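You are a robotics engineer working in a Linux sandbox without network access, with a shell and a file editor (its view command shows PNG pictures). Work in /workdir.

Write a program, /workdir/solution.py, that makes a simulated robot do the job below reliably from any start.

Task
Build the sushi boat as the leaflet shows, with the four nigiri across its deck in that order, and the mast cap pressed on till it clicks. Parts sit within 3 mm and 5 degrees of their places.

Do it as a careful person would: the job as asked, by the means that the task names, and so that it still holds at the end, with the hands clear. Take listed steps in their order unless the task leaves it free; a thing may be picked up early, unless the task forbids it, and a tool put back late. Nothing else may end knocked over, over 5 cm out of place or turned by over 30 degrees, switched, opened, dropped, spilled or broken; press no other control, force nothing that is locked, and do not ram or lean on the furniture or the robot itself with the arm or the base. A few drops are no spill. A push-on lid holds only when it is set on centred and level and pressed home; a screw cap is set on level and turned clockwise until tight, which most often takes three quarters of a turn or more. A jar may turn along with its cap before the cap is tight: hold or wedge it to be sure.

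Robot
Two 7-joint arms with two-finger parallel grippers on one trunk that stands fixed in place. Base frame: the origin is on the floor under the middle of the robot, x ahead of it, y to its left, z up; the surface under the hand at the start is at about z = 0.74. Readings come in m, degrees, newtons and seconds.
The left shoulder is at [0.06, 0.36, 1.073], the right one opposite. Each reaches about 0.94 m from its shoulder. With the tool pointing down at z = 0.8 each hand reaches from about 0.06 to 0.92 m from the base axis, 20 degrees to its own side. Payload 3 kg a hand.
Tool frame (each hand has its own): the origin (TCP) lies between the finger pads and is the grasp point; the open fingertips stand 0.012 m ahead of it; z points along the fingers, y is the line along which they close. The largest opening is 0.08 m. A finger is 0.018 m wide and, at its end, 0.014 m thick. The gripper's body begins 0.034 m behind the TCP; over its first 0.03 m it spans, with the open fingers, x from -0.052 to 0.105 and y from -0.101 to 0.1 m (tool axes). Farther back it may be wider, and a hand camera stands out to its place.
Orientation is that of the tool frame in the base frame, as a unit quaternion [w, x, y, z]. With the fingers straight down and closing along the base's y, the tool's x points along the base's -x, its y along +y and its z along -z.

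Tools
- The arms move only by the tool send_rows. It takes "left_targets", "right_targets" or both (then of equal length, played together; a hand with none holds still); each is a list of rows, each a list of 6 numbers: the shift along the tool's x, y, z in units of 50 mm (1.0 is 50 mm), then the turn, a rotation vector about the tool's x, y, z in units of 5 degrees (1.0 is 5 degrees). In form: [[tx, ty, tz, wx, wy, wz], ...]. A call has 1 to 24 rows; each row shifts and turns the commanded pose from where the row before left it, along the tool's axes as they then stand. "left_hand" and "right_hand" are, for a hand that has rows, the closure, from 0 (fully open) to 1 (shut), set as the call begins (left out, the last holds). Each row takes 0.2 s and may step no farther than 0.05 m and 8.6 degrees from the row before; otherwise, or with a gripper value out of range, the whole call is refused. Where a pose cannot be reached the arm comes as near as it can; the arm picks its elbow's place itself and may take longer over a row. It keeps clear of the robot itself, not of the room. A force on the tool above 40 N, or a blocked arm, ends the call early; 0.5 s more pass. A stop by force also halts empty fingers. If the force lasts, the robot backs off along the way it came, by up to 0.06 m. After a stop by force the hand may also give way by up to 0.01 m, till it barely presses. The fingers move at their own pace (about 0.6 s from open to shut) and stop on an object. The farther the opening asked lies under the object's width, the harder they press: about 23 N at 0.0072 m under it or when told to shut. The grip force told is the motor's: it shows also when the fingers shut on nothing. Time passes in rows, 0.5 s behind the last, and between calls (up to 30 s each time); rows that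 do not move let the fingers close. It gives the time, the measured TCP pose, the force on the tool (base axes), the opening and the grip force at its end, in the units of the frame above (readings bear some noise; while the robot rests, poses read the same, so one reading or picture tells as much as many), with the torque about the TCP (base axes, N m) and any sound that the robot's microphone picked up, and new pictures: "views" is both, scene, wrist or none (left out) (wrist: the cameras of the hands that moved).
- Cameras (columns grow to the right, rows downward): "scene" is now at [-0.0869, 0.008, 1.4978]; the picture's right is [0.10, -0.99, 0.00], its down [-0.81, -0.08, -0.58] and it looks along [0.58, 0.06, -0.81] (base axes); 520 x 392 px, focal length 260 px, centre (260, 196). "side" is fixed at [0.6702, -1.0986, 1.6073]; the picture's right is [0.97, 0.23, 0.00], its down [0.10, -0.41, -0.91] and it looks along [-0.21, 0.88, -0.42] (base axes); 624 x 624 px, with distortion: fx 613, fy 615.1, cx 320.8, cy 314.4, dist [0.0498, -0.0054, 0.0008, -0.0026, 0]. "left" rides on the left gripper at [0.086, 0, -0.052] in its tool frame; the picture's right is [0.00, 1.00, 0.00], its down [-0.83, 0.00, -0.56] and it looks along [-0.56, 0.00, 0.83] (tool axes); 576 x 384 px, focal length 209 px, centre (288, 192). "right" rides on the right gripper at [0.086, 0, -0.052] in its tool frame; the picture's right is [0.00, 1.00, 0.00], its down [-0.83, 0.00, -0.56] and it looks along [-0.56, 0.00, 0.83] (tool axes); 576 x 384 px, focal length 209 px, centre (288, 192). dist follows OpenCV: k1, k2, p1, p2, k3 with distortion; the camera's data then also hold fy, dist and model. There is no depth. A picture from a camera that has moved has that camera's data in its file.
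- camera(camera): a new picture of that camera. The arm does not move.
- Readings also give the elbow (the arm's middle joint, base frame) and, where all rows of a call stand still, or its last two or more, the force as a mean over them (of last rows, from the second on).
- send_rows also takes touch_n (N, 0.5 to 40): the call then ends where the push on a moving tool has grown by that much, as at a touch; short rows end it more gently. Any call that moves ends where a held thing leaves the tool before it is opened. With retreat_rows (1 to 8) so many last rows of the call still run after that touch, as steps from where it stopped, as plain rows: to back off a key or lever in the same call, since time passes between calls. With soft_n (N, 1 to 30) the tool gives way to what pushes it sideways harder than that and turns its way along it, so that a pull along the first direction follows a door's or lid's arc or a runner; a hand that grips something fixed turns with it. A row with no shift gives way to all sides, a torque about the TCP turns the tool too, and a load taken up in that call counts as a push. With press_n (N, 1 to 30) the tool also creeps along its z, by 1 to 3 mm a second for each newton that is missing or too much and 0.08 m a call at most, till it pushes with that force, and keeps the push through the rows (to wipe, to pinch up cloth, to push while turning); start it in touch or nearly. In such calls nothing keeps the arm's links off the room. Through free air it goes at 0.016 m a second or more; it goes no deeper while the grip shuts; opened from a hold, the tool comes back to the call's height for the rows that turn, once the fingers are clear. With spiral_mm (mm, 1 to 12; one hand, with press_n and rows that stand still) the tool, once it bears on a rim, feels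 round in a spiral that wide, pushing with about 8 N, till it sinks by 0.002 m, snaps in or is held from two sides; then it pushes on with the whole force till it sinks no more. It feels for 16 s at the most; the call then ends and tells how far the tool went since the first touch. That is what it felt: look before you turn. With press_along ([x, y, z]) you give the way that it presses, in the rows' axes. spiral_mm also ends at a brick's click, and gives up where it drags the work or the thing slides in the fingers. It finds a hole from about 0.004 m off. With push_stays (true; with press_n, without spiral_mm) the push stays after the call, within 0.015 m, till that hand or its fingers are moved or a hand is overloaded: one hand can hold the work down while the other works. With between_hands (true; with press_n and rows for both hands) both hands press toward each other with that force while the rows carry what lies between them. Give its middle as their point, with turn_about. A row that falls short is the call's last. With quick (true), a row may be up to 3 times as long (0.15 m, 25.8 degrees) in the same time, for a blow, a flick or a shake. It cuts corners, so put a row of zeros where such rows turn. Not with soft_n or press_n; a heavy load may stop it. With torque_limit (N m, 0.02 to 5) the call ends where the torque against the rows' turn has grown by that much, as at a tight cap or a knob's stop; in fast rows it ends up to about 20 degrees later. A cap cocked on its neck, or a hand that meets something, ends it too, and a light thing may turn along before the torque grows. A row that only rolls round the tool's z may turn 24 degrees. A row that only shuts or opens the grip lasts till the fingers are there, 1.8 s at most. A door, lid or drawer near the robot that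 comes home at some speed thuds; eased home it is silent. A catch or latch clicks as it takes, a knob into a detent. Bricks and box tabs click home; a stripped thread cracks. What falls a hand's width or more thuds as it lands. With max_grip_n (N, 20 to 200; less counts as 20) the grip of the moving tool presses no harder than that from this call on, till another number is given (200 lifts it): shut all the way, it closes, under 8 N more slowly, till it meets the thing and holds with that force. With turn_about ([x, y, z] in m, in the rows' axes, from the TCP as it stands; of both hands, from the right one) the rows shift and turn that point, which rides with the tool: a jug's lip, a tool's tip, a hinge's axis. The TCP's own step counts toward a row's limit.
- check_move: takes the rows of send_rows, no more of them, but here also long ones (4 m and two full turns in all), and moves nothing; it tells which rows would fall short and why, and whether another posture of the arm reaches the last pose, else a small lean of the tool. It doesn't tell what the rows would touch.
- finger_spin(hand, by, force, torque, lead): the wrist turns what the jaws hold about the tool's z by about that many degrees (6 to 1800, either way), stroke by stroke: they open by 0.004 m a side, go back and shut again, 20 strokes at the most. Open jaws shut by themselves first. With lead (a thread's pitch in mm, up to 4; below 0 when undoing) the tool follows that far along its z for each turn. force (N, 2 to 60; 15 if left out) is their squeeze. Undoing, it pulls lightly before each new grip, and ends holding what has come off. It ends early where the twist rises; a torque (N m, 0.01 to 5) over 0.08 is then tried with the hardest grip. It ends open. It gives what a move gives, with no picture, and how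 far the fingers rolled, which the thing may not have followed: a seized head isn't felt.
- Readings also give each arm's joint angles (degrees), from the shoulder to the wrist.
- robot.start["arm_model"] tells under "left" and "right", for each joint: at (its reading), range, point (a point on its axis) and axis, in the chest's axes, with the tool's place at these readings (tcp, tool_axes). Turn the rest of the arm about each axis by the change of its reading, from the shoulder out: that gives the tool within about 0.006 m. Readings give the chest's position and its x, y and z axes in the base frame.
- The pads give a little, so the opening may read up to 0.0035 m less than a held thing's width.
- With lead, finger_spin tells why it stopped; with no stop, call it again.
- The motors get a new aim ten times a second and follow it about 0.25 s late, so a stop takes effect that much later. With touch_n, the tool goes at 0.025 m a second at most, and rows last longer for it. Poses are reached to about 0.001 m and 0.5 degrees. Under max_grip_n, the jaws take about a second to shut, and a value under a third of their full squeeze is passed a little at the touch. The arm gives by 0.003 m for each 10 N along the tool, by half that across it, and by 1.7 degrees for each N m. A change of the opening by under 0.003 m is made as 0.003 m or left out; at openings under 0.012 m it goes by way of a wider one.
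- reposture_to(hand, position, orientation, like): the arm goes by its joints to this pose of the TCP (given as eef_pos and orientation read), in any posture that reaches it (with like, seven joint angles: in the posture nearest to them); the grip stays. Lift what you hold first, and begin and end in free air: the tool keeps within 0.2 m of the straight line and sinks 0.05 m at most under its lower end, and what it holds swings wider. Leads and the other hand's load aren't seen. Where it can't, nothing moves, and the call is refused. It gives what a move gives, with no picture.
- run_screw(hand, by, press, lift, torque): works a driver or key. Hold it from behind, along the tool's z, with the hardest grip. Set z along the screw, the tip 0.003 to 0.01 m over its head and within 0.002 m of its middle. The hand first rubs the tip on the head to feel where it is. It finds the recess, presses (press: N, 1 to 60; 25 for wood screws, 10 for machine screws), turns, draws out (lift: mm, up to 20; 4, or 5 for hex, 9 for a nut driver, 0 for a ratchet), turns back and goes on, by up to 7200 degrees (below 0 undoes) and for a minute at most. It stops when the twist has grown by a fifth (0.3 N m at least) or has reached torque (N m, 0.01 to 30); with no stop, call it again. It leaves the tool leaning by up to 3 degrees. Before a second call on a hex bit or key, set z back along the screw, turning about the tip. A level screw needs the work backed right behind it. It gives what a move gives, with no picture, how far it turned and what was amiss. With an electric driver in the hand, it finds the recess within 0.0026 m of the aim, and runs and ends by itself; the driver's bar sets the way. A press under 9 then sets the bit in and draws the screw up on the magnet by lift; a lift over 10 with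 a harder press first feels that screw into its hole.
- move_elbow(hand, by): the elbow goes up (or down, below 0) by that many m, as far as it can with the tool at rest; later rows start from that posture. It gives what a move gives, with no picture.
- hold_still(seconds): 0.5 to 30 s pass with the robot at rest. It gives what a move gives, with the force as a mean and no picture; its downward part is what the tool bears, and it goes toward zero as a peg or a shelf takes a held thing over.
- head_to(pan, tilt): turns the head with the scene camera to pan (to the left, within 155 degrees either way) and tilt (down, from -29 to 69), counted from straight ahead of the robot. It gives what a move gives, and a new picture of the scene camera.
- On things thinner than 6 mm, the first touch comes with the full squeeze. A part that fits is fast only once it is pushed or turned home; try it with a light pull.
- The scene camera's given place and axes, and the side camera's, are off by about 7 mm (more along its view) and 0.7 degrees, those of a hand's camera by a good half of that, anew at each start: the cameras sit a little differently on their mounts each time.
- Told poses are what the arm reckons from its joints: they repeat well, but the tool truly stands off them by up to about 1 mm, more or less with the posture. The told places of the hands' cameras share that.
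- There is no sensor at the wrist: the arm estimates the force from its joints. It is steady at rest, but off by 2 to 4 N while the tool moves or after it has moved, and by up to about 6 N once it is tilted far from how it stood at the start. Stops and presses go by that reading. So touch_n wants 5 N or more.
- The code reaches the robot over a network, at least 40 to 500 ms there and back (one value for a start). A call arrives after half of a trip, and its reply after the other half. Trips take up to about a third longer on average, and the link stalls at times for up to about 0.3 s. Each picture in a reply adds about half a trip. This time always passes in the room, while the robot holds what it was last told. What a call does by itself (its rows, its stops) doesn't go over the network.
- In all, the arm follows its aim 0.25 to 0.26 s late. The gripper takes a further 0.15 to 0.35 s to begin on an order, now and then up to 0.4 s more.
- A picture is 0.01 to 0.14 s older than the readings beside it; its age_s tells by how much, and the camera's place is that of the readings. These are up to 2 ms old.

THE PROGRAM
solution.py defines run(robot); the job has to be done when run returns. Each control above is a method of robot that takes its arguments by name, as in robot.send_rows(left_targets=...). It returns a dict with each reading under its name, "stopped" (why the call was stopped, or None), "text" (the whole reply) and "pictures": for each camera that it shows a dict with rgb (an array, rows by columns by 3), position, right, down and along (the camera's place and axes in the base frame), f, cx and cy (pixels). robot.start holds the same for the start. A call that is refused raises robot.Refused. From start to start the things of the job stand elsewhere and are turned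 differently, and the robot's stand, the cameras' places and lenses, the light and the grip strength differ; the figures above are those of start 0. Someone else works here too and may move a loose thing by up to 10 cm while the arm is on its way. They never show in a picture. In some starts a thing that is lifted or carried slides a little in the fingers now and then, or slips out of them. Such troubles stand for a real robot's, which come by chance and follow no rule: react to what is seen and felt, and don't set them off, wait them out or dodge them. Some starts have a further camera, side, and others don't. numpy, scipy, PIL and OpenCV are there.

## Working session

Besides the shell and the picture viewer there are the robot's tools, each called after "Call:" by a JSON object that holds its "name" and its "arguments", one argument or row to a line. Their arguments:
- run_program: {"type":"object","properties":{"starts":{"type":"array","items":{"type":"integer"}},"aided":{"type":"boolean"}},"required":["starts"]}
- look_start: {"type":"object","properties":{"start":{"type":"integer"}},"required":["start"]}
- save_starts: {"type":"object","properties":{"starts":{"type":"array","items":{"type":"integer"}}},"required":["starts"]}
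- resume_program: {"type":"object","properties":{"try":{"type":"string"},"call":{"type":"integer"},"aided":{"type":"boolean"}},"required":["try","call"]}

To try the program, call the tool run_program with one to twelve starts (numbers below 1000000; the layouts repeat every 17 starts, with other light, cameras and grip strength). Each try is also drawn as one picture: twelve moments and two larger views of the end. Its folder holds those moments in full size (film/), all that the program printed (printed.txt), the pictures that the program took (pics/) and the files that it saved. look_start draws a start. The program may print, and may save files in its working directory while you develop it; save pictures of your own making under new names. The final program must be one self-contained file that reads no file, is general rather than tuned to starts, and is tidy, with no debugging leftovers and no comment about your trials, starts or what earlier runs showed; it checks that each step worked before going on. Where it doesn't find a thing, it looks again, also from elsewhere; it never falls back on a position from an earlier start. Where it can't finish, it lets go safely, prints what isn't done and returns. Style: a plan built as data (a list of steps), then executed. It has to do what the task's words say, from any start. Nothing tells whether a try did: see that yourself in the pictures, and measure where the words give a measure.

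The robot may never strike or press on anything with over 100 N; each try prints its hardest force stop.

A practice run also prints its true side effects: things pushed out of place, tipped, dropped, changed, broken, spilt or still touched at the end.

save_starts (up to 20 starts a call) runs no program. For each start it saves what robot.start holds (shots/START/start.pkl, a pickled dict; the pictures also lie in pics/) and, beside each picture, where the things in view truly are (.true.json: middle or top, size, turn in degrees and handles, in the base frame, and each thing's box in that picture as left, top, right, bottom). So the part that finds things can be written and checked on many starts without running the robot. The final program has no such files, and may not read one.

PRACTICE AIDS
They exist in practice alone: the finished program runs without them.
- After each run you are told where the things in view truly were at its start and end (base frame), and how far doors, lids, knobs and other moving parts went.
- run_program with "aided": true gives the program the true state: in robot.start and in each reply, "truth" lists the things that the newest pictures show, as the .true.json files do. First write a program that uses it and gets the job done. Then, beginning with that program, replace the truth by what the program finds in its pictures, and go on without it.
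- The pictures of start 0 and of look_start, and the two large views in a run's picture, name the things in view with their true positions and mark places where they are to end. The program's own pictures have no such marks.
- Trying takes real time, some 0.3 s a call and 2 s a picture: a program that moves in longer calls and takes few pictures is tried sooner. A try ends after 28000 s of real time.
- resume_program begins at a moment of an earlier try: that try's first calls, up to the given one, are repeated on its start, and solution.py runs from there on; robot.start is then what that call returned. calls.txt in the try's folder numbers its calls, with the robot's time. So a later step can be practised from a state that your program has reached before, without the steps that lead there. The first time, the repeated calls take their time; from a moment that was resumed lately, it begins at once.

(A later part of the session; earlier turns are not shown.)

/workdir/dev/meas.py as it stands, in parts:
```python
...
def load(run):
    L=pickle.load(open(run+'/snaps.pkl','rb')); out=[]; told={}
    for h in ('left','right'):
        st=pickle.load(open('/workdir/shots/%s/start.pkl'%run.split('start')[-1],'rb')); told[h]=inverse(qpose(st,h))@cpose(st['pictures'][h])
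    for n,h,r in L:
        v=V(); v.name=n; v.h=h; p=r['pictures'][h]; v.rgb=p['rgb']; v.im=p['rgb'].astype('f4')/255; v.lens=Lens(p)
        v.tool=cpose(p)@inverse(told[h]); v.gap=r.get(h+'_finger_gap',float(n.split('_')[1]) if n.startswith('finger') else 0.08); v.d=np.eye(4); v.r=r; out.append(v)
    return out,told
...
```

Call:
{"name": "run_program", "arguments": {
  "starts": [13,14,15,16,17,21,22,23,25,27,29,30],
  "aided": true
}}

```text
start 13: the program ran to its end; ended at 67 s after 42 calls; force stops 0; side effects: none; picture: runs/013_start13/film.png
truly, at the start (base frame, m): boat hull middle [0.531, 0.057, 0.782], turned -94.0 degrees; bamboo deck middle [0.351, 0.06, 0.754], turned -79.0 degrees; boat cabin middle [0.449, 0.476, 0.763], turned 77.0 degrees; cabin roof middle [0.658, 0.438, 0.756], turned -173.0 degrees; boat railing middle [0.635, -0.357, 0.752], turned 28.0 degrees; boat railing middle [0.388, -0.263, 0.752], turned 110.0 degrees; boat mast middle [0.475, -0.285, 0.834], turned -90.0 degrees; boat sail middle [0.56, -0.247, 0.809], turned -90.0 degrees; tuna nigiri middle [0.431, 0.332, 0.753], turned -43.0 degrees; omelette nigiri middle [0.283, 0.282, 0.753], turned -178.0 degrees; prawn nigiri middle [0.607, 0.346, 0.753], turned -40.0 degrees; mackerel nigiri middle [0.354, 0.501, 0.753], turned 17.0 degrees; mast cap middle [0.341, -0.109, 0.749], turned 92.0 degrees; sushi boat leaflet middle [0.788, 0.026, 0.873], turned -95.0 degrees; sushi slate middle [0.351, 0.321, 0.746], turned -92.0 degrees
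truly, at the end (base frame, m): boat hull middle [0.531, 0.057, 0.782], turned -94.0 degrees; bamboo deck middle [0.351, 0.06, 0.754], turned -79.0 degrees; boat cabin middle [0.449, 0.476, 0.763], turned 77.0 degrees; cabin roof middle [0.658, 0.438, 0.756], turned -173.0 degrees; boat railing middle [0.635, -0.357, 0.752], turned 28.0 degrees; boat railing middle [0.388, -0.263, 0.752], turned 110.0 degrees; boat mast middle [0.475, -0.285, 0.834], turned -90.0 degrees; boat sail middle [0.56, -0.247, 0.809], turned -90.0 degrees; tuna nigiri middle [0.431, 0.332, 0.753], turned -43.0 degrees; omelette nigiri middle [0.283, 0.282, 0.753], turned -178.0 degrees; prawn nigiri middle [0.607, 0.346, 0.753], turned -40.0 degrees; mackerel nigiri middle [0.354, 0.501, 0.753], turned 17.0 degrees; mast cap middle [0.341, -0.109, 0.749], turned 92.0 degrees; sushi slate middle [0.351, 0.321, 0.746], turned -92.0 degrees

start 14: the program ran to its end; ended at 63 s after 42 calls; force stops 0; side effects: none; picture: runs/013_start14/film.png
truly, at the start (base frame, m): boat hull middle [0.667, 0.007, 0.782], turned -89.0 degrees; bamboo deck middle [0.468, 0.025, 0.754], turned 98.0 degrees; boat cabin middle [0.742, 0.344, 0.763], turned -46.0 degrees; cabin roof middle [0.652, 0.448, 0.756], turned -102.0 degrees; boat railing middle [0.409, -0.261, 0.752], turned -114.0 degrees; boat railing middle [0.502, -0.382, 0.752], turned 80.0 degrees; boat mast middle [0.575, -0.335, 0.834], turned -90.0 degrees; boat sail middle [0.66, -0.297, 0.809], turned -90.0 degrees; tuna nigiri middle [0.386, 0.439, 0.753], turned -159.0 degrees; omelette nigiri middle [0.381, 0.333, 0.753], turned -150.0 degrees; prawn nigiri middle [0.538, 0.299, 0.753], turned 23.0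 degrees; mackerel nigiri middle [0.462, 0.434, 0.76], turned -165.0 degrees; mast cap middle [0.494, -0.25, 0.749], turned -146.0 degrees; sushi slate middle [0.46, 0.3, 0.746], turned -90.0 degrees; sushi boat leaflet middle [0.893, -0.033, 0.873], turned -82.0 degrees
truly, at the end (base frame, m): boat hull middle [0.667, 0.007, 0.782], turned -89.0 degrees; bamboo deck middle [0.468, 0.025, 0.754], turned 98.0 degrees; boat cabin middle [0.742, 0.344, 0.763], turned -46.0 degrees; cabin roof middle [0.652, 0.448, 0.756], turned -102.0 degrees; boat railing middle [0.409, -0.261, 0.752], turned -114.0 degrees; boat railing middle [0.502, -0.382, 0.752], turned 80.0 degrees; boat mast middle [0.575, -0.335, 0.834], turned -90.0 degrees; boat sail middle [0.66, -0.297, 0.809], turned -90.0 degrees; tuna nigiri middle [0.386, 0.439, 0.753], turned -159.0 degrees; omelette nigiri middle [0.381, 0.333, 0.753], turned -150.0 degrees; prawn nigiri middle [0.538, 0.299, 0.753], turned 23.0 degrees; mackerel nigiri middle [0.462, 0.434, 0.76], turned -165.0 degrees; mast cap middle [0.494, -0.25, 0.749], turned -146.0 degrees; sushi slate middle [0.46, 0.3, 0.746], turned -90.0 degrees

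start 15: the program ran to its end; ended at 62 s after 42 calls; force stops 0; side effects: none; picture: runs/013_start15/film.png
truly, at the start (base frame, m): boat hull middle [0.618, -0.05, 0.782], turned -86.0 degrees; bamboo deck middle [0.443, 0.008, 0.754], turned -78.0 degrees; boat cabin middle [0.582, 0.47, 0.763], turned 164.0 degrees; cabin roof middle [0.68, 0.405, 0.756], turned 6.0 degrees; boat railing middle [0.401, -0.282, 0.752], turned -76.0 degrees; boat railing middle [0.476, -0.291, 0.752], turned -101.0 degrees; boat mast middle [0.575, -0.385, 0.834], turned -90.0 degrees; boat sail middle [0.66, -0.347, 0.809], turned -90.0 degrees; tuna nigiri middle [0.557, 0.231, 0.753], turned -87.0 degrees; omelette nigiri middle [0.428, 0.392, 0.753], turned 126.0 degrees; prawn nigiri middle [0.379, 0.298, 0.753], turned -143.0 degrees; mackerel nigiri middle [0.422, 0.167, 0.765], turned 70.0 degrees; mast cap middle [0.667, -0.458, 0.749], turned -3.0 degrees; sushi boat leaflet middle [0.861, -0.1, 0.873], turned -81.0 degrees; sushi slate middle [0.46, 0.25, 0.746], turned -90.0 degrees
truly, at the end (base frame, m): boat hull middle [0.618, -0.05, 0.782], turned -86.0 degrees; bamboo deck middle [0.443, 0.008, 0.754], turned -78.0 degrees; boat cabin middle [0.582, 0.47, 0.763], turned 164.0 degrees; cabin roof middle [0.68, 0.405, 0.756], turned 6.0 degrees; boat railing middle [0.401, -0.282, 0.752], turned -76.0 degrees; boat railing middle [0.476, -0.291, 0.752], turned -101.0 degrees; boat mast middle [0.575, -0.385, 0.834], turned -90.0 degrees; boat sail middle [0.66, -0.347, 0.809], turned -90.0 degrees; tuna nigiri middle [0.557, 0.231, 0.753], turned -87.0 degrees; omelette nigiri middle [0.428, 0.392, 0.753], turned 126.0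 degrees; prawn nigiri middle [0.379, 0.298, 0.753], turned -143.0 degrees; mackerel nigiri middle [0.422, 0.167, 0.765], turned 70.0 degrees; mast cap middle [0.667, -0.458, 0.749], turned -3.0 degrees; sushi slate middle [0.46, 0.25, 0.746], turned -90.0 degrees

start 16: the program ran to its end; ended at 68 s after 42 calls; force stops 0; side effects: none; picture: runs/013_start16/film.png
truly, at the start (base frame, m): boat hull middle [0.66, 0.058, 0.782], turned -91.0 degrees; bamboo deck middle [0.507, 0.054, 0.754], turned -93.0 degrees; boat cabin middle [0.645, 0.353, 0.763], turned -103.0 degrees; cabin roof middle [0.656, 0.501, 0.756], turned 88.0 degrees; boat railing middle [0.78, -0.374, 0.752], turned -145.0 degrees; boat railing middle [0.455, -0.21, 0.752], turned 108.0 degrees; boat mast middle [0.625, -0.285, 0.834], turned -90.0 degrees; boat sail middle [0.71, -0.247, 0.809], turned -90.0 degrees; tuna nigiri middle [0.523, 0.423, 0.765], turned 35.0 degrees; omelette nigiri middle [0.781, 0.236, 0.753], turned 4.0 degrees; prawn nigiri middle [0.433, 0.315, 0.753], turned -14.0 degrees; mackerel nigiri middle [0.732, 0.394, 0.753], turned 81.0 degrees; mast cap middle [0.55, -0.321, 0.749], turned -48.0 degrees; sushi slate middle [0.516, 0.405, 0.746], turned -91.0 degrees
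truly, at the end (base frame, m): boat hull middle [0.66, 0.058, 0.782], turned -91.0 degrees; bamboo deck middle [0.507, 0.054, 0.754], turned -93.0 degrees; boat cabin middle [0.645, 0.353, 0.763], turned -103.0 degrees; cabin roof middle [0.656, 0.501, 0.756], turned 88.0 degrees; boat railing middle [0.78, -0.374, 0.752], turned -145.0 degrees; boat railing middle [0.455, -0.21, 0.752], turned 108.0 degrees; boat mast middle [0.625, -0.285, 0.834], turned -90.0 degrees; boat sail middle [0.71, -0.247, 0.809], turned -90.0 degrees; tuna nigiri middle [0.523, 0.423, 0.765], turned 35.0 degrees; omelette nigiri middle [0.781, 0.236, 0.753], turned 4.0 degrees; prawn nigiri middle [0.433, 0.315, 0.753], turned -14.0 degrees; mackerel nigiri middle [0.732, 0.394, 0.753], turned 81.0 degrees; mast cap middle [0.55, -0.321, 0.749], turned -48.0 degrees; sushi slate middle [0.516, 0.405, 0.746], turned -91.0 degrees

start 17: the program ran to its end; ended at 70 s after 42 calls; force stops 0; side effects: none; picture: runs/013_start17/film.png
truly, at the start (base frame, m): boat hull middle [0.5, 0.017, 0.782], turned -89.0 degrees; bamboo deck middle [0.332, -0.029, 0.754], turned 92.0 degrees; boat cabin middle [0.508, 0.307, 0.763], turned -22.0 degrees; cabin roof middle [0.614, 0.463, 0.756], turned -170.0 degrees; boat railing middle [0.362, -0.233, 0.752], turned 115.0 degrees; boat railing middle [0.353, -0.342, 0.752], turned -180.0 degrees; boat mast middle [0.475, -0.335, 0.834], turned -90.0 degrees; boat sail middle [0.56, -0.297, 0.809], turned -90.0 degrees; tuna nigiri middle [0.271, 0.404, 0.753], turned -174.0 degrees; omelette nigiri middle [0.36, 0.448, 0.759], turned -171.0 degrees; prawn nigiri middle [0.584, 0.318, 0.753], turned -128.0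 degrees; mackerel nigiri middle [0.528, 0.384, 0.753], turned -113.0 degrees; mast cap middle [0.613, -0.232, 0.749], turned 76.0 degrees; sushi slate middle [0.354, 0.309, 0.746], turned -90.0 degrees; sushi boat leaflet middle [0.786, 0.045, 0.873], turned -100.0 degrees
truly, at the end (base frame, m): boat hull middle [0.5, 0.017, 0.782], turned -89.0 degrees; bamboo deck middle [0.332, -0.029, 0.754], turned 92.0 degrees; boat cabin middle [0.508, 0.307, 0.763], turned -22.0 degrees; cabin roof middle [0.614, 0.463, 0.756], turned -170.0 degrees; boat railing middle [0.362, -0.233, 0.752], turned 115.0 degrees; boat railing middle [0.353, -0.342, 0.752], turned -180.0 degrees; boat mast middle [0.475, -0.335, 0.834], turned -90.0 degrees; boat sail middle [0.56, -0.297, 0.809], turned -90.0 degrees; tuna nigiri middle [0.271, 0.404, 0.753], turned -174.0 degrees; omelette nigiri middle [0.36, 0.448, 0.759], turned -171.0 degrees; prawn nigiri middle [0.584, 0.318, 0.753], turned -128.0 degrees; mackerel nigiri middle [0.528, 0.384, 0.753], turned -113.0 degrees; mast cap middle [0.613, -0.232, 0.749], turned 76.0 degrees; sushi slate middle [0.354, 0.309, 0.746], turned -90.0 degrees

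start 21: the program ran to its end; ended at 66 s after 42 calls; force stops 0; side effects: none; picture: runs/013_start21/film.png
truly, at the start (base frame, m): boat hull middle [0.636, 0.089, 0.782], turned -93.0 degrees; bamboo deck middle [0.434, 0.07, 0.754], turned -83.0 degrees; boat cabin middle [0.557, 0.577, 0.763], turned -139.0 degrees; cabin roof middle [0.601, 0.37, 0.756], turned -103.0 degrees; boat railing middle [0.5, -0.167, 0.752], turned 100.0 degrees; boat railing middle [0.44, -0.234, 0.752], turned 96.0 degrees; boat mast middle [0.575, -0.285, 0.834], turned -90.0 degrees; boat sail middle [0.66, -0.247, 0.809], turned -90.0 degrees; tuna nigiri middle [0.677, 0.496, 0.753], turned -172.0 degrees; omelette nigiri middle [0.706, 0.379, 0.753], turned 63.0 degrees; prawn nigiri middle [0.465, 0.206, 0.753], turned -100.0 degrees; mackerel nigiri middle [0.458, 0.335, 0.765], turned -6.0 degrees; mast cap middle [0.459, -0.407, 0.749], turned -180.0 degrees; sushi slate middle [0.462, 0.351, 0.746], turned -85.0 degrees; sushi boat leaflet middle [0.906, 0.128, 0.873], turned -88.0 degrees
truly, at the end (base frame, m): boat hull middle [0.636, 0.089, 0.782], turned -93.0 degrees; bamboo deck middle [0.434, 0.07, 0.754], turned -83.0 degrees; boat cabin middle [0.557, 0.577, 0.763], turned -139.0 degrees; cabin roof middle [0.601, 0.37, 0.756], turned -103.0 degrees; boat railing middle [0.5, -0.167, 0.752], turned 100.0 degrees; boat railing middle [0.44, -0.234, 0.752], turned 96.0 degrees; boat mast middle [0.575, -0.285, 0.834], turned -90.0 degrees; boat sail middle [0.66, -0.247, 0.809], turned -90.0 degrees; tuna nigiri middle [0.677, 0.496, 0.753], turned -172.0 degrees; omelette nigiri middle [0.706, 0.379, 0.753], turned 63.0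 degrees; prawn nigiri middle [0.465, 0.206, 0.753], turned -100.0 degrees; mackerel nigiri middle [0.458, 0.335, 0.765], turned -6.0 degrees; mast cap middle [0.459, -0.407, 0.749], turned -180.0 degrees; sushi slate middle [0.462, 0.351, 0.746], turned -85.0 degrees

start 22: the program ran to its end; ended at 62 s after 42 calls; force stops 0; side effects: none; picture: runs/013_start22/film.png
truly, at the start (base frame, m): boat hull middle [0.624, -0.015, 0.782], turned -84.0 degrees; bamboo deck middle [0.442, -0.02, 0.754], turned -90.0 degrees; boat cabin middle [0.476, 0.426, 0.763], turned -113.0 degrees; cabin roof middle [0.627, 0.317, 0.756], turned 95.0 degrees; boat railing middle [0.413, -0.302, 0.752], turned -54.0 degrees; boat railing middle [0.371, -0.083, 0.752], turned 87.0 degrees; boat mast middle [0.575, -0.385, 0.834], turned -90.0 degrees; boat sail middle [0.66, -0.347, 0.809], turned -90.0 degrees; tuna nigiri middle [0.58, 0.253, 0.753], turned -91.0 degrees; omelette nigiri middle [0.457, 0.269, 0.765], turned -176.0 degrees; prawn nigiri middle [0.362, 0.227, 0.753], turned -10.0 degrees; mackerel nigiri middle [0.667, 0.401, 0.753], turned 179.0 degrees; mast cap middle [0.505, -0.399, 0.749], turned 41.0 degrees; sushi slate middle [0.434, 0.227, 0.746], turned -93.0 degrees; sushi boat leaflet middle [0.874, -0.032, 0.873], turned -94.0 degrees
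truly, at the end (base frame, m): boat hull middle [0.624, -0.015, 0.782], turned -84.0 degrees; bamboo deck middle [0.442, -0.02, 0.754], turned -90.0 degrees; boat cabin middle [0.476, 0.426, 0.763], turned -113.0 degrees; cabin roof middle [0.627, 0.317, 0.756], turned 95.0 degrees; boat railing middle [0.413, -0.302, 0.752], turned -54.0 degrees; boat railing middle [0.371, -0.083, 0.752], turned 87.0 degrees; boat mast middle [0.575, -0.385, 0.834], turned -90.0 degrees; boat sail middle [0.66, -0.347, 0.809], turned -90.0 degrees; tuna nigiri middle [0.58, 0.253, 0.753], turned -91.0 degrees; omelette nigiri middle [0.457, 0.269, 0.765], turned -176.0 degrees; prawn nigiri middle [0.362, 0.227, 0.753], turned -10.0 degrees; mackerel nigiri middle [0.667, 0.401, 0.753], turned 179.0 degrees; mast cap middle [0.505, -0.399, 0.749], turned 41.0 degrees; sushi slate middle [0.434, 0.227, 0.746], turned -93.0 degrees

start 23: the program ran to its end; ended at 65 s after 42 calls; force stops 0; side effects: none; picture: runs/013_start23/film.png
truly, at the start (base frame, m): boat hull middle [0.607, -0.034, 0.782], turned -93.0 degrees; bamboo deck middle [0.446, -0.011, 0.754], turned -86.0 degrees; boat cabin middle [0.687, 0.36, 0.763], turned 136.0 degrees; cabin roof middle [0.604, 0.269, 0.756], turned -74.0 degrees; boat railing middle [0.407, -0.296, 0.752], turned -105.0 degrees; boat railing middle [0.477, -0.305, 0.752], turned -78.0 degrees; boat mast middle [0.575, -0.385, 0.834], turned -90.0 degrees; boat sail middle [0.66, -0.347, 0.809], turned -90.0 degrees; tuna nigiri middle [0.395, 0.165, 0.76], turned 102.0 degrees; omelette nigiri middle [0.434, 0.371, 0.763], turned 161.0 degrees; prawn nigiri middle [0.381, 0.273, 0.753], turned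 6.0 degrees; mackerel nigiri middle [0.614, 0.44, 0.753], turned 94.0 degrees; mast cap middle [0.729, -0.105, 0.749], turned -156.0 degrees; sushi slate middle [0.445, 0.248, 0.746], turned -82.0 degrees; sushi boat leaflet middle [0.879, 0.058, 0.873], turned -90.0 degrees
truly, at the end (base frame, m): boat hull middle [0.607, -0.034, 0.782], turned -93.0 degrees; bamboo deck middle [0.446, -0.011, 0.754], turned -86.0 degrees; boat cabin middle [0.687, 0.36, 0.763], turned 136.0 degrees; cabin roof middle [0.604, 0.269, 0.756], turned -74.0 degrees; boat railing middle [0.407, -0.296, 0.752], turned -105.0 degrees; boat railing middle [0.477, -0.305, 0.752], turned -78.0 degrees; boat mast middle [0.575, -0.385, 0.834], turned -90.0 degrees; boat sail middle [0.66, -0.347, 0.809], turned -90.0 degrees; tuna nigiri middle [0.395, 0.165, 0.76], turned 102.0 degrees; omelette nigiri middle [0.434, 0.371, 0.763], turned 161.0 degrees; prawn nigiri middle [0.381, 0.273, 0.753], turned 6.0 degrees; mackerel nigiri middle [0.614, 0.44, 0.753], turned 94.0 degrees; mast cap middle [0.729, -0.105, 0.749], turned -156.0 degrees; sushi slate middle [0.445, 0.248, 0.746], turned -82.0 degrees

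start 25: the program ran to its end; ended at 64 s after 42 calls; force stops 0; side effects: none; picture: runs/013_start25/film.png
truly, at the start (base frame, m): boat hull middle [0.625, 0.108, 0.782], turned 87.0 degrees; bamboo deck middle [0.453, 0.06, 0.754], turned -93.0 degrees; boat cabin middle [0.714, 0.416, 0.763], turned 43.0 degrees; cabin roof middle [0.583, 0.539, 0.756], turned -123.0 degrees; boat railing middle [0.376, 0.067, 0.752], turned 91.0 degrees; boat railing middle [0.535, -0.331, 0.752], turned -177.0 degrees; boat mast middle [0.575, -0.235, 0.834], turned -90.0 degrees; boat sail middle [0.66, -0.197, 0.809], turned -90.0 degrees; tuna nigiri middle [0.55, 0.453, 0.753], turned 22.0 degrees; omelette nigiri middle [0.48, 0.55, 0.765], turned 66.0 degrees; prawn nigiri middle [0.359, 0.364, 0.754], turned 132.0 degrees; mackerel nigiri middle [0.392, 0.486, 0.76], turned -124.0 degrees; mast cap middle [0.447, -0.143, 0.749], turned 44.0 degrees; sushi slate middle [0.446, 0.441, 0.746], turned -100.0 degrees
truly, at the end (base frame, m): boat hull middle [0.625, 0.108, 0.782], turned 87.0 degrees; bamboo deck middle [0.453, 0.06, 0.754], turned -93.0 degrees; boat cabin middle [0.714, 0.416, 0.763], turned 43.0 degrees; cabin roof middle [0.583, 0.539, 0.756], turned -123.0 degrees; boat railing middle [0.376, 0.067, 0.752], turned 91.0 degrees; boat railing middle [0.535, -0.331, 0.752], turned -177.0 degrees; boat mast middle [0.575, -0.235, 0.834], turned -90.0 degrees; boat sail middle [0.66, -0.197, 0.809], turned -90.0 degrees; tuna nigiri middle [0.55, 0.453, 0.753], turned 22.0 degrees; omelette nigiri middle [0.48, 0.55, 0.765], turned 66.0 degrees; prawn nigiri middle [0.359, 0.364, 0.754], turned 132.0 degrees; mackerel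 nigiri middle [0.392, 0.486, 0.76], turned -124.0 degrees; mast cap middle [0.447, -0.143, 0.749], turned 44.0 degrees; sushi slate middle [0.446, 0.441, 0.746], turned -100.0 degrees

start 27: the program ran to its end; ended at 62 s after 42 calls; force stops 0; side effects: none; picture: runs/013_start27/film.png
truly, at the start (base frame, m): boat hull middle [0.555, 0.074, 0.782], turned -90.0 degrees; bamboo deck middle [0.397, 0.109, 0.754], turned 92.0 degrees; boat cabin middle [0.56, 0.353, 0.763], turned 10.0 degrees; cabin roof middle [0.533, 0.514, 0.756], turned 99.0 degrees; boat railing middle [0.361, -0.234, 0.752], turned -58.0 degrees; boat railing middle [0.677, -0.033, 0.752], turned -97.0 degrees; boat mast middle [0.525, -0.285, 0.834], turned -90.0 degrees; boat sail middle [0.61, -0.247, 0.809], turned -90.0 degrees; tuna nigiri middle [0.463, 0.365, 0.761], turned 62.0 degrees; omelette nigiri middle [0.633, 0.467, 0.753], turned -32.0 degrees; prawn nigiri middle [0.379, 0.356, 0.765], turned 121.0 degrees; mackerel nigiri middle [0.348, 0.466, 0.753], turned 13.0 degrees; mast cap middle [0.35, -0.039, 0.749], turned 179.0 degrees; sushi slate middle [0.402, 0.355, 0.746], turned -97.0 degrees
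truly, at the end (base frame, m): boat hull middle [0.555, 0.074, 0.782], turned -90.0 degrees; bamboo deck middle [0.397, 0.109, 0.754], turned 92.0 degrees; boat cabin middle [0.56, 0.353, 0.763], turned 10.0 degrees; cabin roof middle [0.533, 0.514, 0.756], turned 99.0 degrees; boat railing middle [0.361, -0.234, 0.752], turned -58.0 degrees; boat railing middle [0.677, -0.033, 0.752], turned -97.0 degrees; boat mast middle [0.525, -0.285, 0.834], turned -90.0 degrees; boat sail middle [0.61, -0.247, 0.809], turned -90.0 degrees; tuna nigiri middle [0.463, 0.365, 0.761], turned 62.0 degrees; omelette nigiri middle [0.633, 0.467, 0.753], turned -32.0 degrees; prawn nigiri middle [0.379, 0.356, 0.765], turned 121.0 degrees; mackerel nigiri middle [0.348, 0.466, 0.753], turned 13.0 degrees; mast cap middle [0.35, -0.039, 0.749], turned 179.0 degrees; sushi slate middle [0.402, 0.355, 0.746], turned -97.0 degrees

start 29: the program ran to its end; ended at 62 s after 42 calls; force stops 0; side effects: none; picture: runs/013_start29/film.png
truly, at the start (base frame, m): boat hull middle [0.505, 0.024, 0.782], turned -90.0 degrees; bamboo deck middle [0.343, 0.052, 0.754], turned -97.0 degrees; boat cabin middle [0.635, 0.281, 0.763], turned -43.0 degrees; cabin roof middle [0.61, 0.47, 0.756], turned -8.0 degrees; boat railing middle [0.326, -0.152, 0.752], turned -56.0 degrees; boat railing middle [0.368, -0.353, 0.752], turned 50.0 degrees; boat mast middle [0.475, -0.335, 0.834], turned -90.0 degrees; boat sail middle [0.56, -0.297, 0.809], turned -90.0 degrees; tuna nigiri middle [0.385, 0.34, 0.765], turned 83.0 degrees; omelette nigiri middle [0.3, 0.361, 0.76], turned -127.0 degrees; prawn nigiri middle [0.29, 0.262, 0.753], turned -3.0 degrees; mackerel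 nigiri middle [0.464, 0.366, 0.753], turned -50.0 degrees; mast cap middle [0.635, -0.03, 0.749], turned -165.0 degrees; sushi slate middle [0.36, 0.3, 0.746], turned -90.0 degrees; sushi boat leaflet middle [0.775, -0.046, 0.873], turned -92.0 degrees
truly, at the end (base frame, m): boat hull middle [0.505, 0.024, 0.782], turned -90.0 degrees; bamboo deck middle [0.343, 0.052, 0.754], turned -97.0 degrees; boat cabin middle [0.635, 0.281, 0.763], turned -43.0 degrees; cabin roof middle [0.61, 0.47, 0.756], turned -8.0 degrees; boat railing middle [0.326, -0.152, 0.752], turned -56.0 degrees; boat railing middle [0.368, -0.353, 0.752], turned 50.0 degrees; boat mast middle [0.475, -0.335, 0.834], turned -90.0 degrees; boat sail middle [0.56, -0.297, 0.809], turned -90.0 degrees; tuna nigiri middle [0.385, 0.34, 0.765], turned 83.0 degrees; omelette nigiri middle [0.3, 0.361, 0.76], turned -127.0 degrees; prawn nigiri middle [0.29, 0.262, 0.753], turned -3.0 degrees; mackerel nigiri middle [0.464, 0.366, 0.753], turned -50.0 degrees; mast cap middle [0.635, -0.03, 0.749], turned -165.0 degrees; sushi slate middle [0.36, 0.3, 0.746], turned -90.0 degrees

start 30: the program ran to its end; ended at 74 s after 42 calls; force stops 0; side effects: none; picture: runs/013_start30/film.png
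truly, at the start (base frame, m): boat hull middle [0.531, 0.057, 0.782], turned -94.0 degrees; bamboo deck middle [0.351, 0.06, 0.754], turned -79.0 degrees; boat cabin middle [0.449, 0.476, 0.763], turned 77.0 degrees; cabin roof middle [0.658, 0.438, 0.756], turned -173.0 degrees; boat railing middle [0.635, -0.357, 0.752], turned 28.0 degrees; boat railing middle [0.388, -0.263, 0.752], turned 110.0 degrees; boat mast middle [0.475, -0.285, 0.834], turned -90.0 degrees; boat sail middle [0.56, -0.247, 0.809], turned -90.0 degrees; tuna nigiri middle [0.431, 0.332, 0.753], turned -43.0 degrees; omelette nigiri middle [0.283, 0.282, 0.753], turned -178.0 degrees; prawn nigiri middle [0.607, 0.346, 0.753], turned -40.0 degrees; mackerel nigiri middle [0.354, 0.501, 0.753], turned 17.0 degrees; sushi slate middle [0.351, 0.321, 0.746], turned -92.0 degrees; sushi boat leaflet middle [0.788, 0.026, 0.873], turned -95.0 degrees
truly, at the end (base frame, m): boat hull middle [0.531, 0.057, 0.782], turned -94.0 degrees; bamboo deck middle [0.351, 0.06, 0.754], turned -79.0 degrees; boat cabin middle [0.449, 0.476, 0.763], turned 77.0 degrees; cabin roof middle [0.658, 0.438, 0.756], turned -173.0 degrees; boat railing middle [0.635, -0.357, 0.752], turned 28.0 degrees; boat railing middle [0.388, -0.263, 0.752], turned 110.0 degrees; boat mast middle [0.475, -0.285, 0.834], turned -90.0 degrees; boat sail middle [0.56, -0.247, 0.809], turned -90.0 degrees; tuna nigiri middle [0.431, 0.332, 0.753], turned -43.0 degrees; omelette nigiri middle [0.283, 0.282, 0.753], turned -178.0 degrees; prawn nigiri middle [0.607, 0.346, 0.753], turned -40.0 degrees; mackerel nigiri middle [0.354, 0.501, 0.753], turned 17.0 degrees; mast cap middle [0.341, -0.109, 0.749], turned 92.0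 degrees; sushi slate middle [0.351, 0.321, 0.746], turned -92.0 degrees
```

```bash
cd /workdir && mkdir -p data && for d in runs/011_start4 runs/012_start* runs/013_start*; do s=${d##*start}; cp $d/survey.pkl data/s$s.pkl; done; ls data; cat > dev/mont.py <<'E'
import sys,pickle,cv2,numpy as np,glob
idx=int(sys.argv[1]); ims=[]
for s in sorted(int(f[6:-4]) for f in glob.glob('data/s*.pkl')):
    D=pickle.load(open(f'data/s{s}.pkl','rb'))
    im=np.ascontiguousarray(D['log'][idx][1]['rgb'][::-1,::-1,::-1]); im=cv2.resize(im,None,fx=0.66,fy=0.66,interpolation=cv2.INTER_AREA)
    cv2.putText(im,f'{s}',(5,20),0,0.7,(0,255,255),2); ims.append(im)
cols=5
cv2.imwrite('v/mont.png',np.vstack([np.hstack(ims[i:i+cols]) for i in range(0,len(ims),cols)]))
E
python dev/mont.py 0
```

```text
s0.pkl
s1.pkl
s10.pkl
s11.pkl
s12.pkl
s13.pkl
s14.pkl
s15.pkl
s16.pkl
s17.pkl
s2.pkl
s21.pkl
s22.pkl
s23.pkl
s25.pkl
s27.pkl
s29.pkl
s3.pkl
s30.pkl
s4.pkl
s5.pkl
s6.pkl
s7.pkl
s8.pkl
s9.pkl
```

View /workdir/v/mont.png

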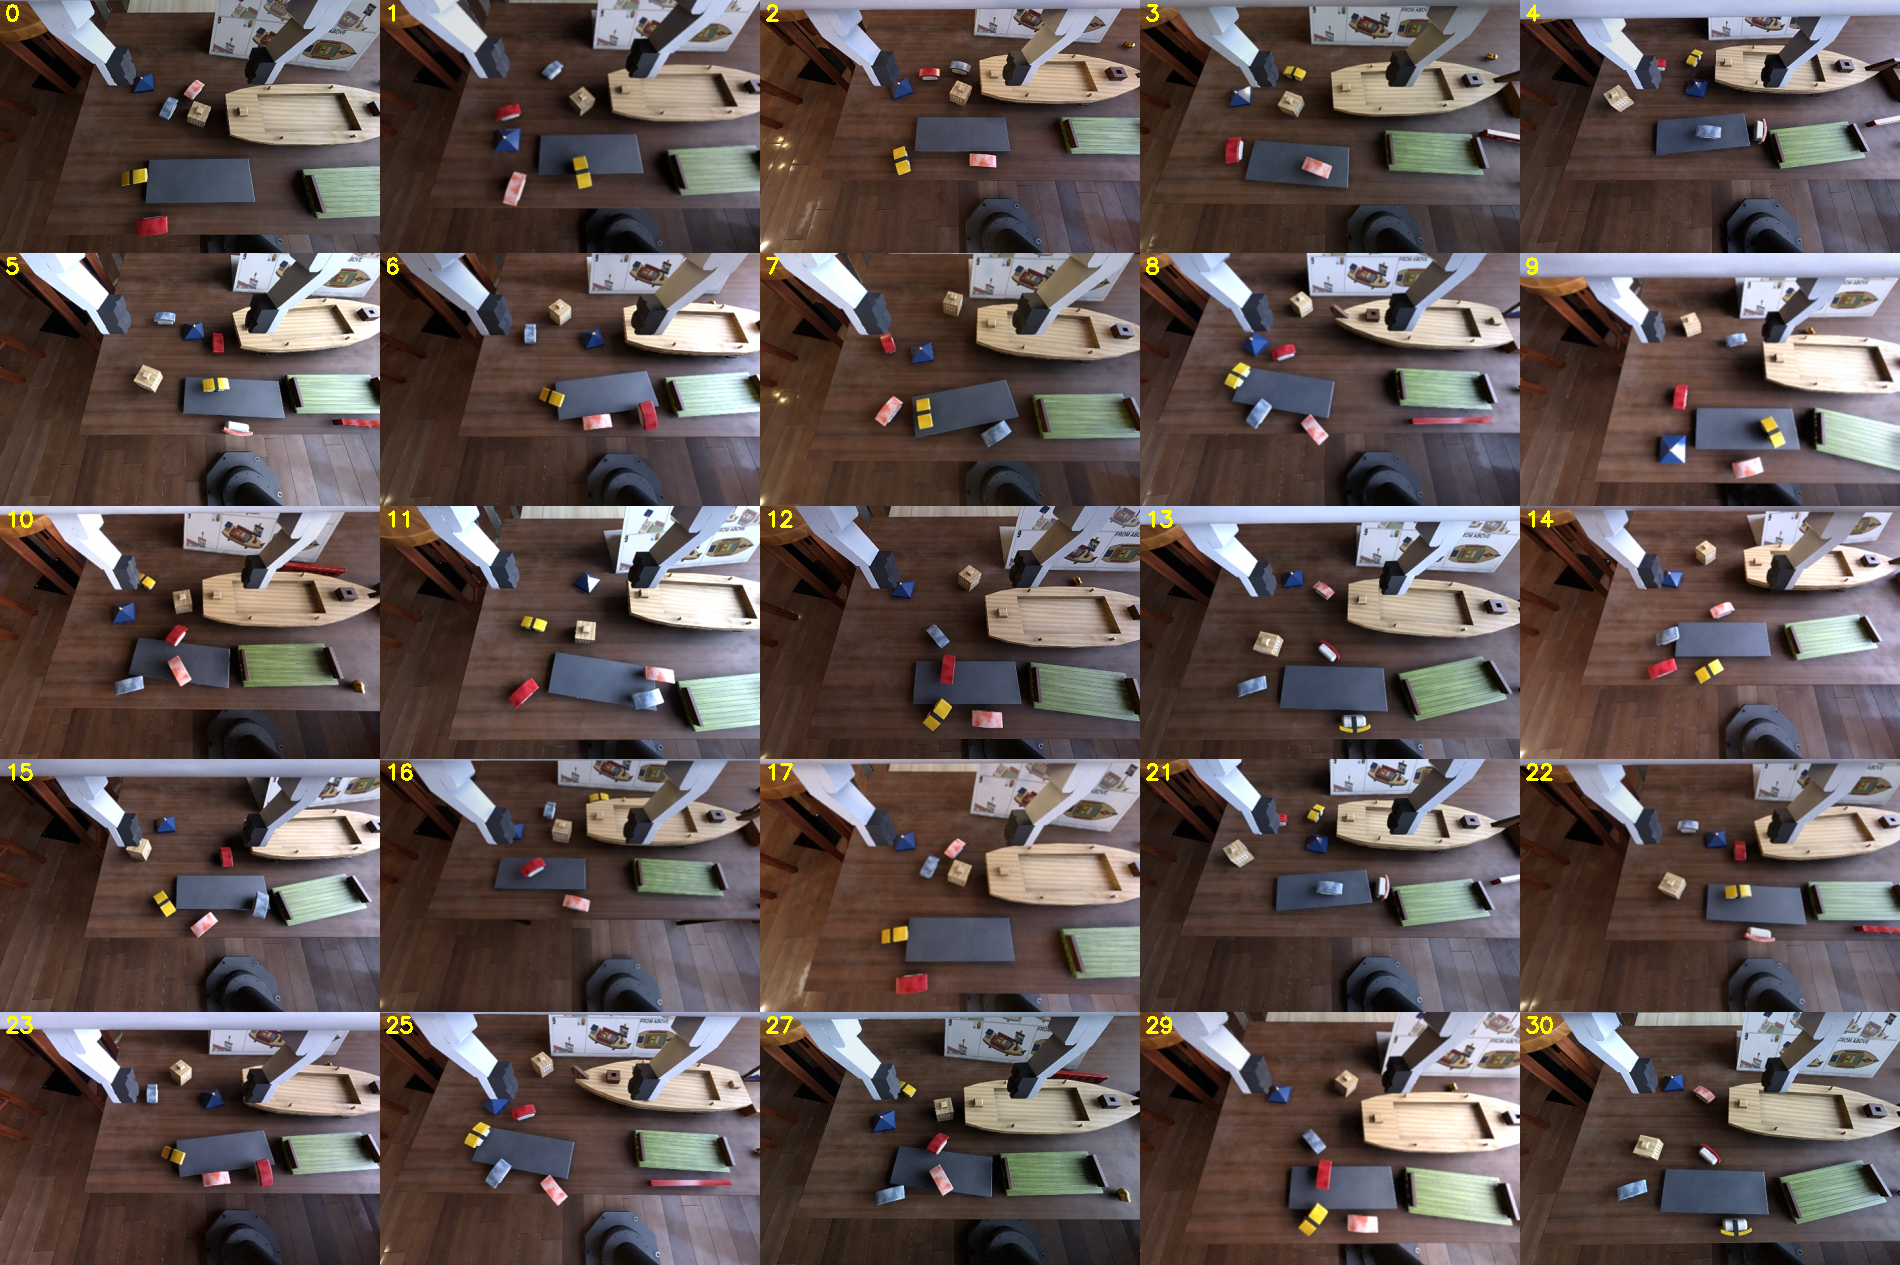

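```bash
cd /workdir && python - <<'E'
import pickle,glob,numpy as np
seen=set()
for f in sorted(glob.glob('data/s*.pkl')):
    D=pickle.load(open(f,'rb'))
    for h in ('left','right'):
        p=D['start']['pictures'][h]
        seen.add((tuple(sorted(p.keys())),p['f'],p['cx'],p['cy'],p['rgb'].shape))
    s=D['start']
    print(f,[ (k,np.round(s['pictures'][k]['position'],2).tolist()) for k in s['pictures'] if k=='scene'],np.round(s['left_eef_pos'],2),np.round(s['right_eef_pos'],2),len(D['log']),len(D['truth']),[(t['name'][:4],t['tilt']) for t in D['truth'] if t['tilt'] and 'cap' not in t['name']])
print(seen)
E
```

```text
data/s0.pkl [('scene', [-0.09, 0.01, 1.5])] [0.53 0.33 1.  ] [ 0.54 -0.13  1.09] 12 15 [('omel', 17)]
data/s1.pkl [('scene', [-0.08, 0.0, 1.5])] [0.5  0.2  1.02] [ 0.62 -0.19  1.08] 12 15 []
data/s10.pkl [('scene', [-0.09, 0.01, 1.5])] [0.54 0.4  1.09] [ 0.41 -0.04  1.09] 12 15 [('tuna', 21)]
data/s11.pkl [('scene', [-0.09, -1.78, 1.69])] [0.65 0.18 1.08] [ 0.54 -0.3   1.06] 12 15 []
data/s12.pkl [('scene', [-0.09, -0.0, 1.5])] [0.58 0.37 1.01] [ 0.65 -0.12  1.11] 12 15 [('omel', 20)]
data/s13.pkl [('scene', [-0.09, 0.01, 1.5])] [0.49 0.28 1.05] [ 0.55 -0.13  1.01] 12 15 [('tuna', 90), ('omel', 90)]
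data/s14.pkl [('scene', [0.43, -0.91, 1.56])] [0.54 0.24 1.  ] [ 0.57 -0.15  1.09] 12 15 [('mack', 20)]
data/s15.pkl [('scene', [0.41, -0.99, 1.52])] [0.56 0.23 1.11] [ 0.58 -0.25  1.01] 12 15 []
data/s16.pkl [('scene', [0.91, -1.15, 1.6])] [0.53 0.28 1.04] [ 0.67 -0.17  1.1 ] 12 15 []
data/s17.pkl [('scene', [1.35, -1.77, 1.74])] [0.52 0.37 1.08] [ 0.62 -0.19  1.08] 12 15 [('omel', 17)]
data/s2.pkl [('scene', [1.24, -1.32, 1.7])] [0.54 0.36 1.07] [ 0.59 -0.16  1.06] 12 15 []
data/s21.pkl [('scene', [0.1, -1.29, 1.6])] [0.59 0.24 1.11] [ 0.65 -0.18  1.09] 12 15 [('praw', 90)]
data/s22.pkl [('scene', [-0.28, -1.78, 1.79])] [0.61 0.19 1.08] [ 0.59 -0.22  1.06] 12 15 [('praw', 90)]
data/s23.pkl [('scene', [1.62, -0.2, 1.9])] [0.59 0.25 1.11] [ 0.61 -0.25  1.1 ] 12 15 [('tuna', 21), ('omel', 28)]
data/s25.pkl [('scene', [-0.08, 0.02, 1.5])] [0.39 0.37 1.03] [ 0.48 -0.06  1.01] 12 15 [('praw', 4), ('mack', 20)]
data/s27.pkl [('scene', [-0.08, 0.0, 1.5])] [0.42 0.33 1.02] [ 0.48 -0.05  1.04] 12 15 [('tuna', 21)]
data/s29.pkl [('scene', [-0.09, 0.0, 1.5])] [0.45 0.29 1.09] [ 0.41 -0.06  1.06] 12 15 [('omel', 20)]
data/s3.pkl [('scene', [-0.09, 0.02, 1.5])] [0.43 0.31 1.08] [ 0.41 -0.05  1.1 ] 12 15 []
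data/s30.pkl [('scene', [1.99, -0.32, 1.86])] [0.41 0.32 1.02] [ 0.63 -0.16  1.03] 12 15 [('tuna', 90), ('omel', 90)]
data/s4.pkl [('scene', [0.9, -1.46, 1.72])] [0.53 0.3  1.05] [ 0.58 -0.23  1.1 ] 12 15 [('praw', 90)]
data/s5.pkl [('scene', [-0.08, 0.0, 1.5])] [0.55 0.17 1.05] [ 0.64 -0.24  1.  ] 12 15 [('praw', 90)]
data/s6.pkl [('scene', [-0.57, -1.77, 1.94])] [0.6  0.34 1.01] [ 0.49 -0.23  1.11] 12 15 [('tuna', 21), ('omel', 28)]
data/s7.pkl [('scene', [-0.58, -1.82, 1.9])] [0.51 0.23 1.04] [ 0.62 -0.22  1.04] 12 15 []
data/s8.pkl [('scene', [-0.08, 0.01, 1.5])] [0.46 0.34 1.05] [ 0.51 -0.1   1.07] 12 15 [('praw', 4), ('mack', 20)]
data/s9.pkl [('scene', [-0.74, -1.34, 2.03])] [0.59 0.3  1.  ] [ 0.56 -0.21  1.04] 12 15 []
{(('age_s', 'along', 'cx', 'cy', 'down', 'f', 'position', 'rgb', 'right'), 208.9, 288.0, 192.0, (384, 576, 3))}
```

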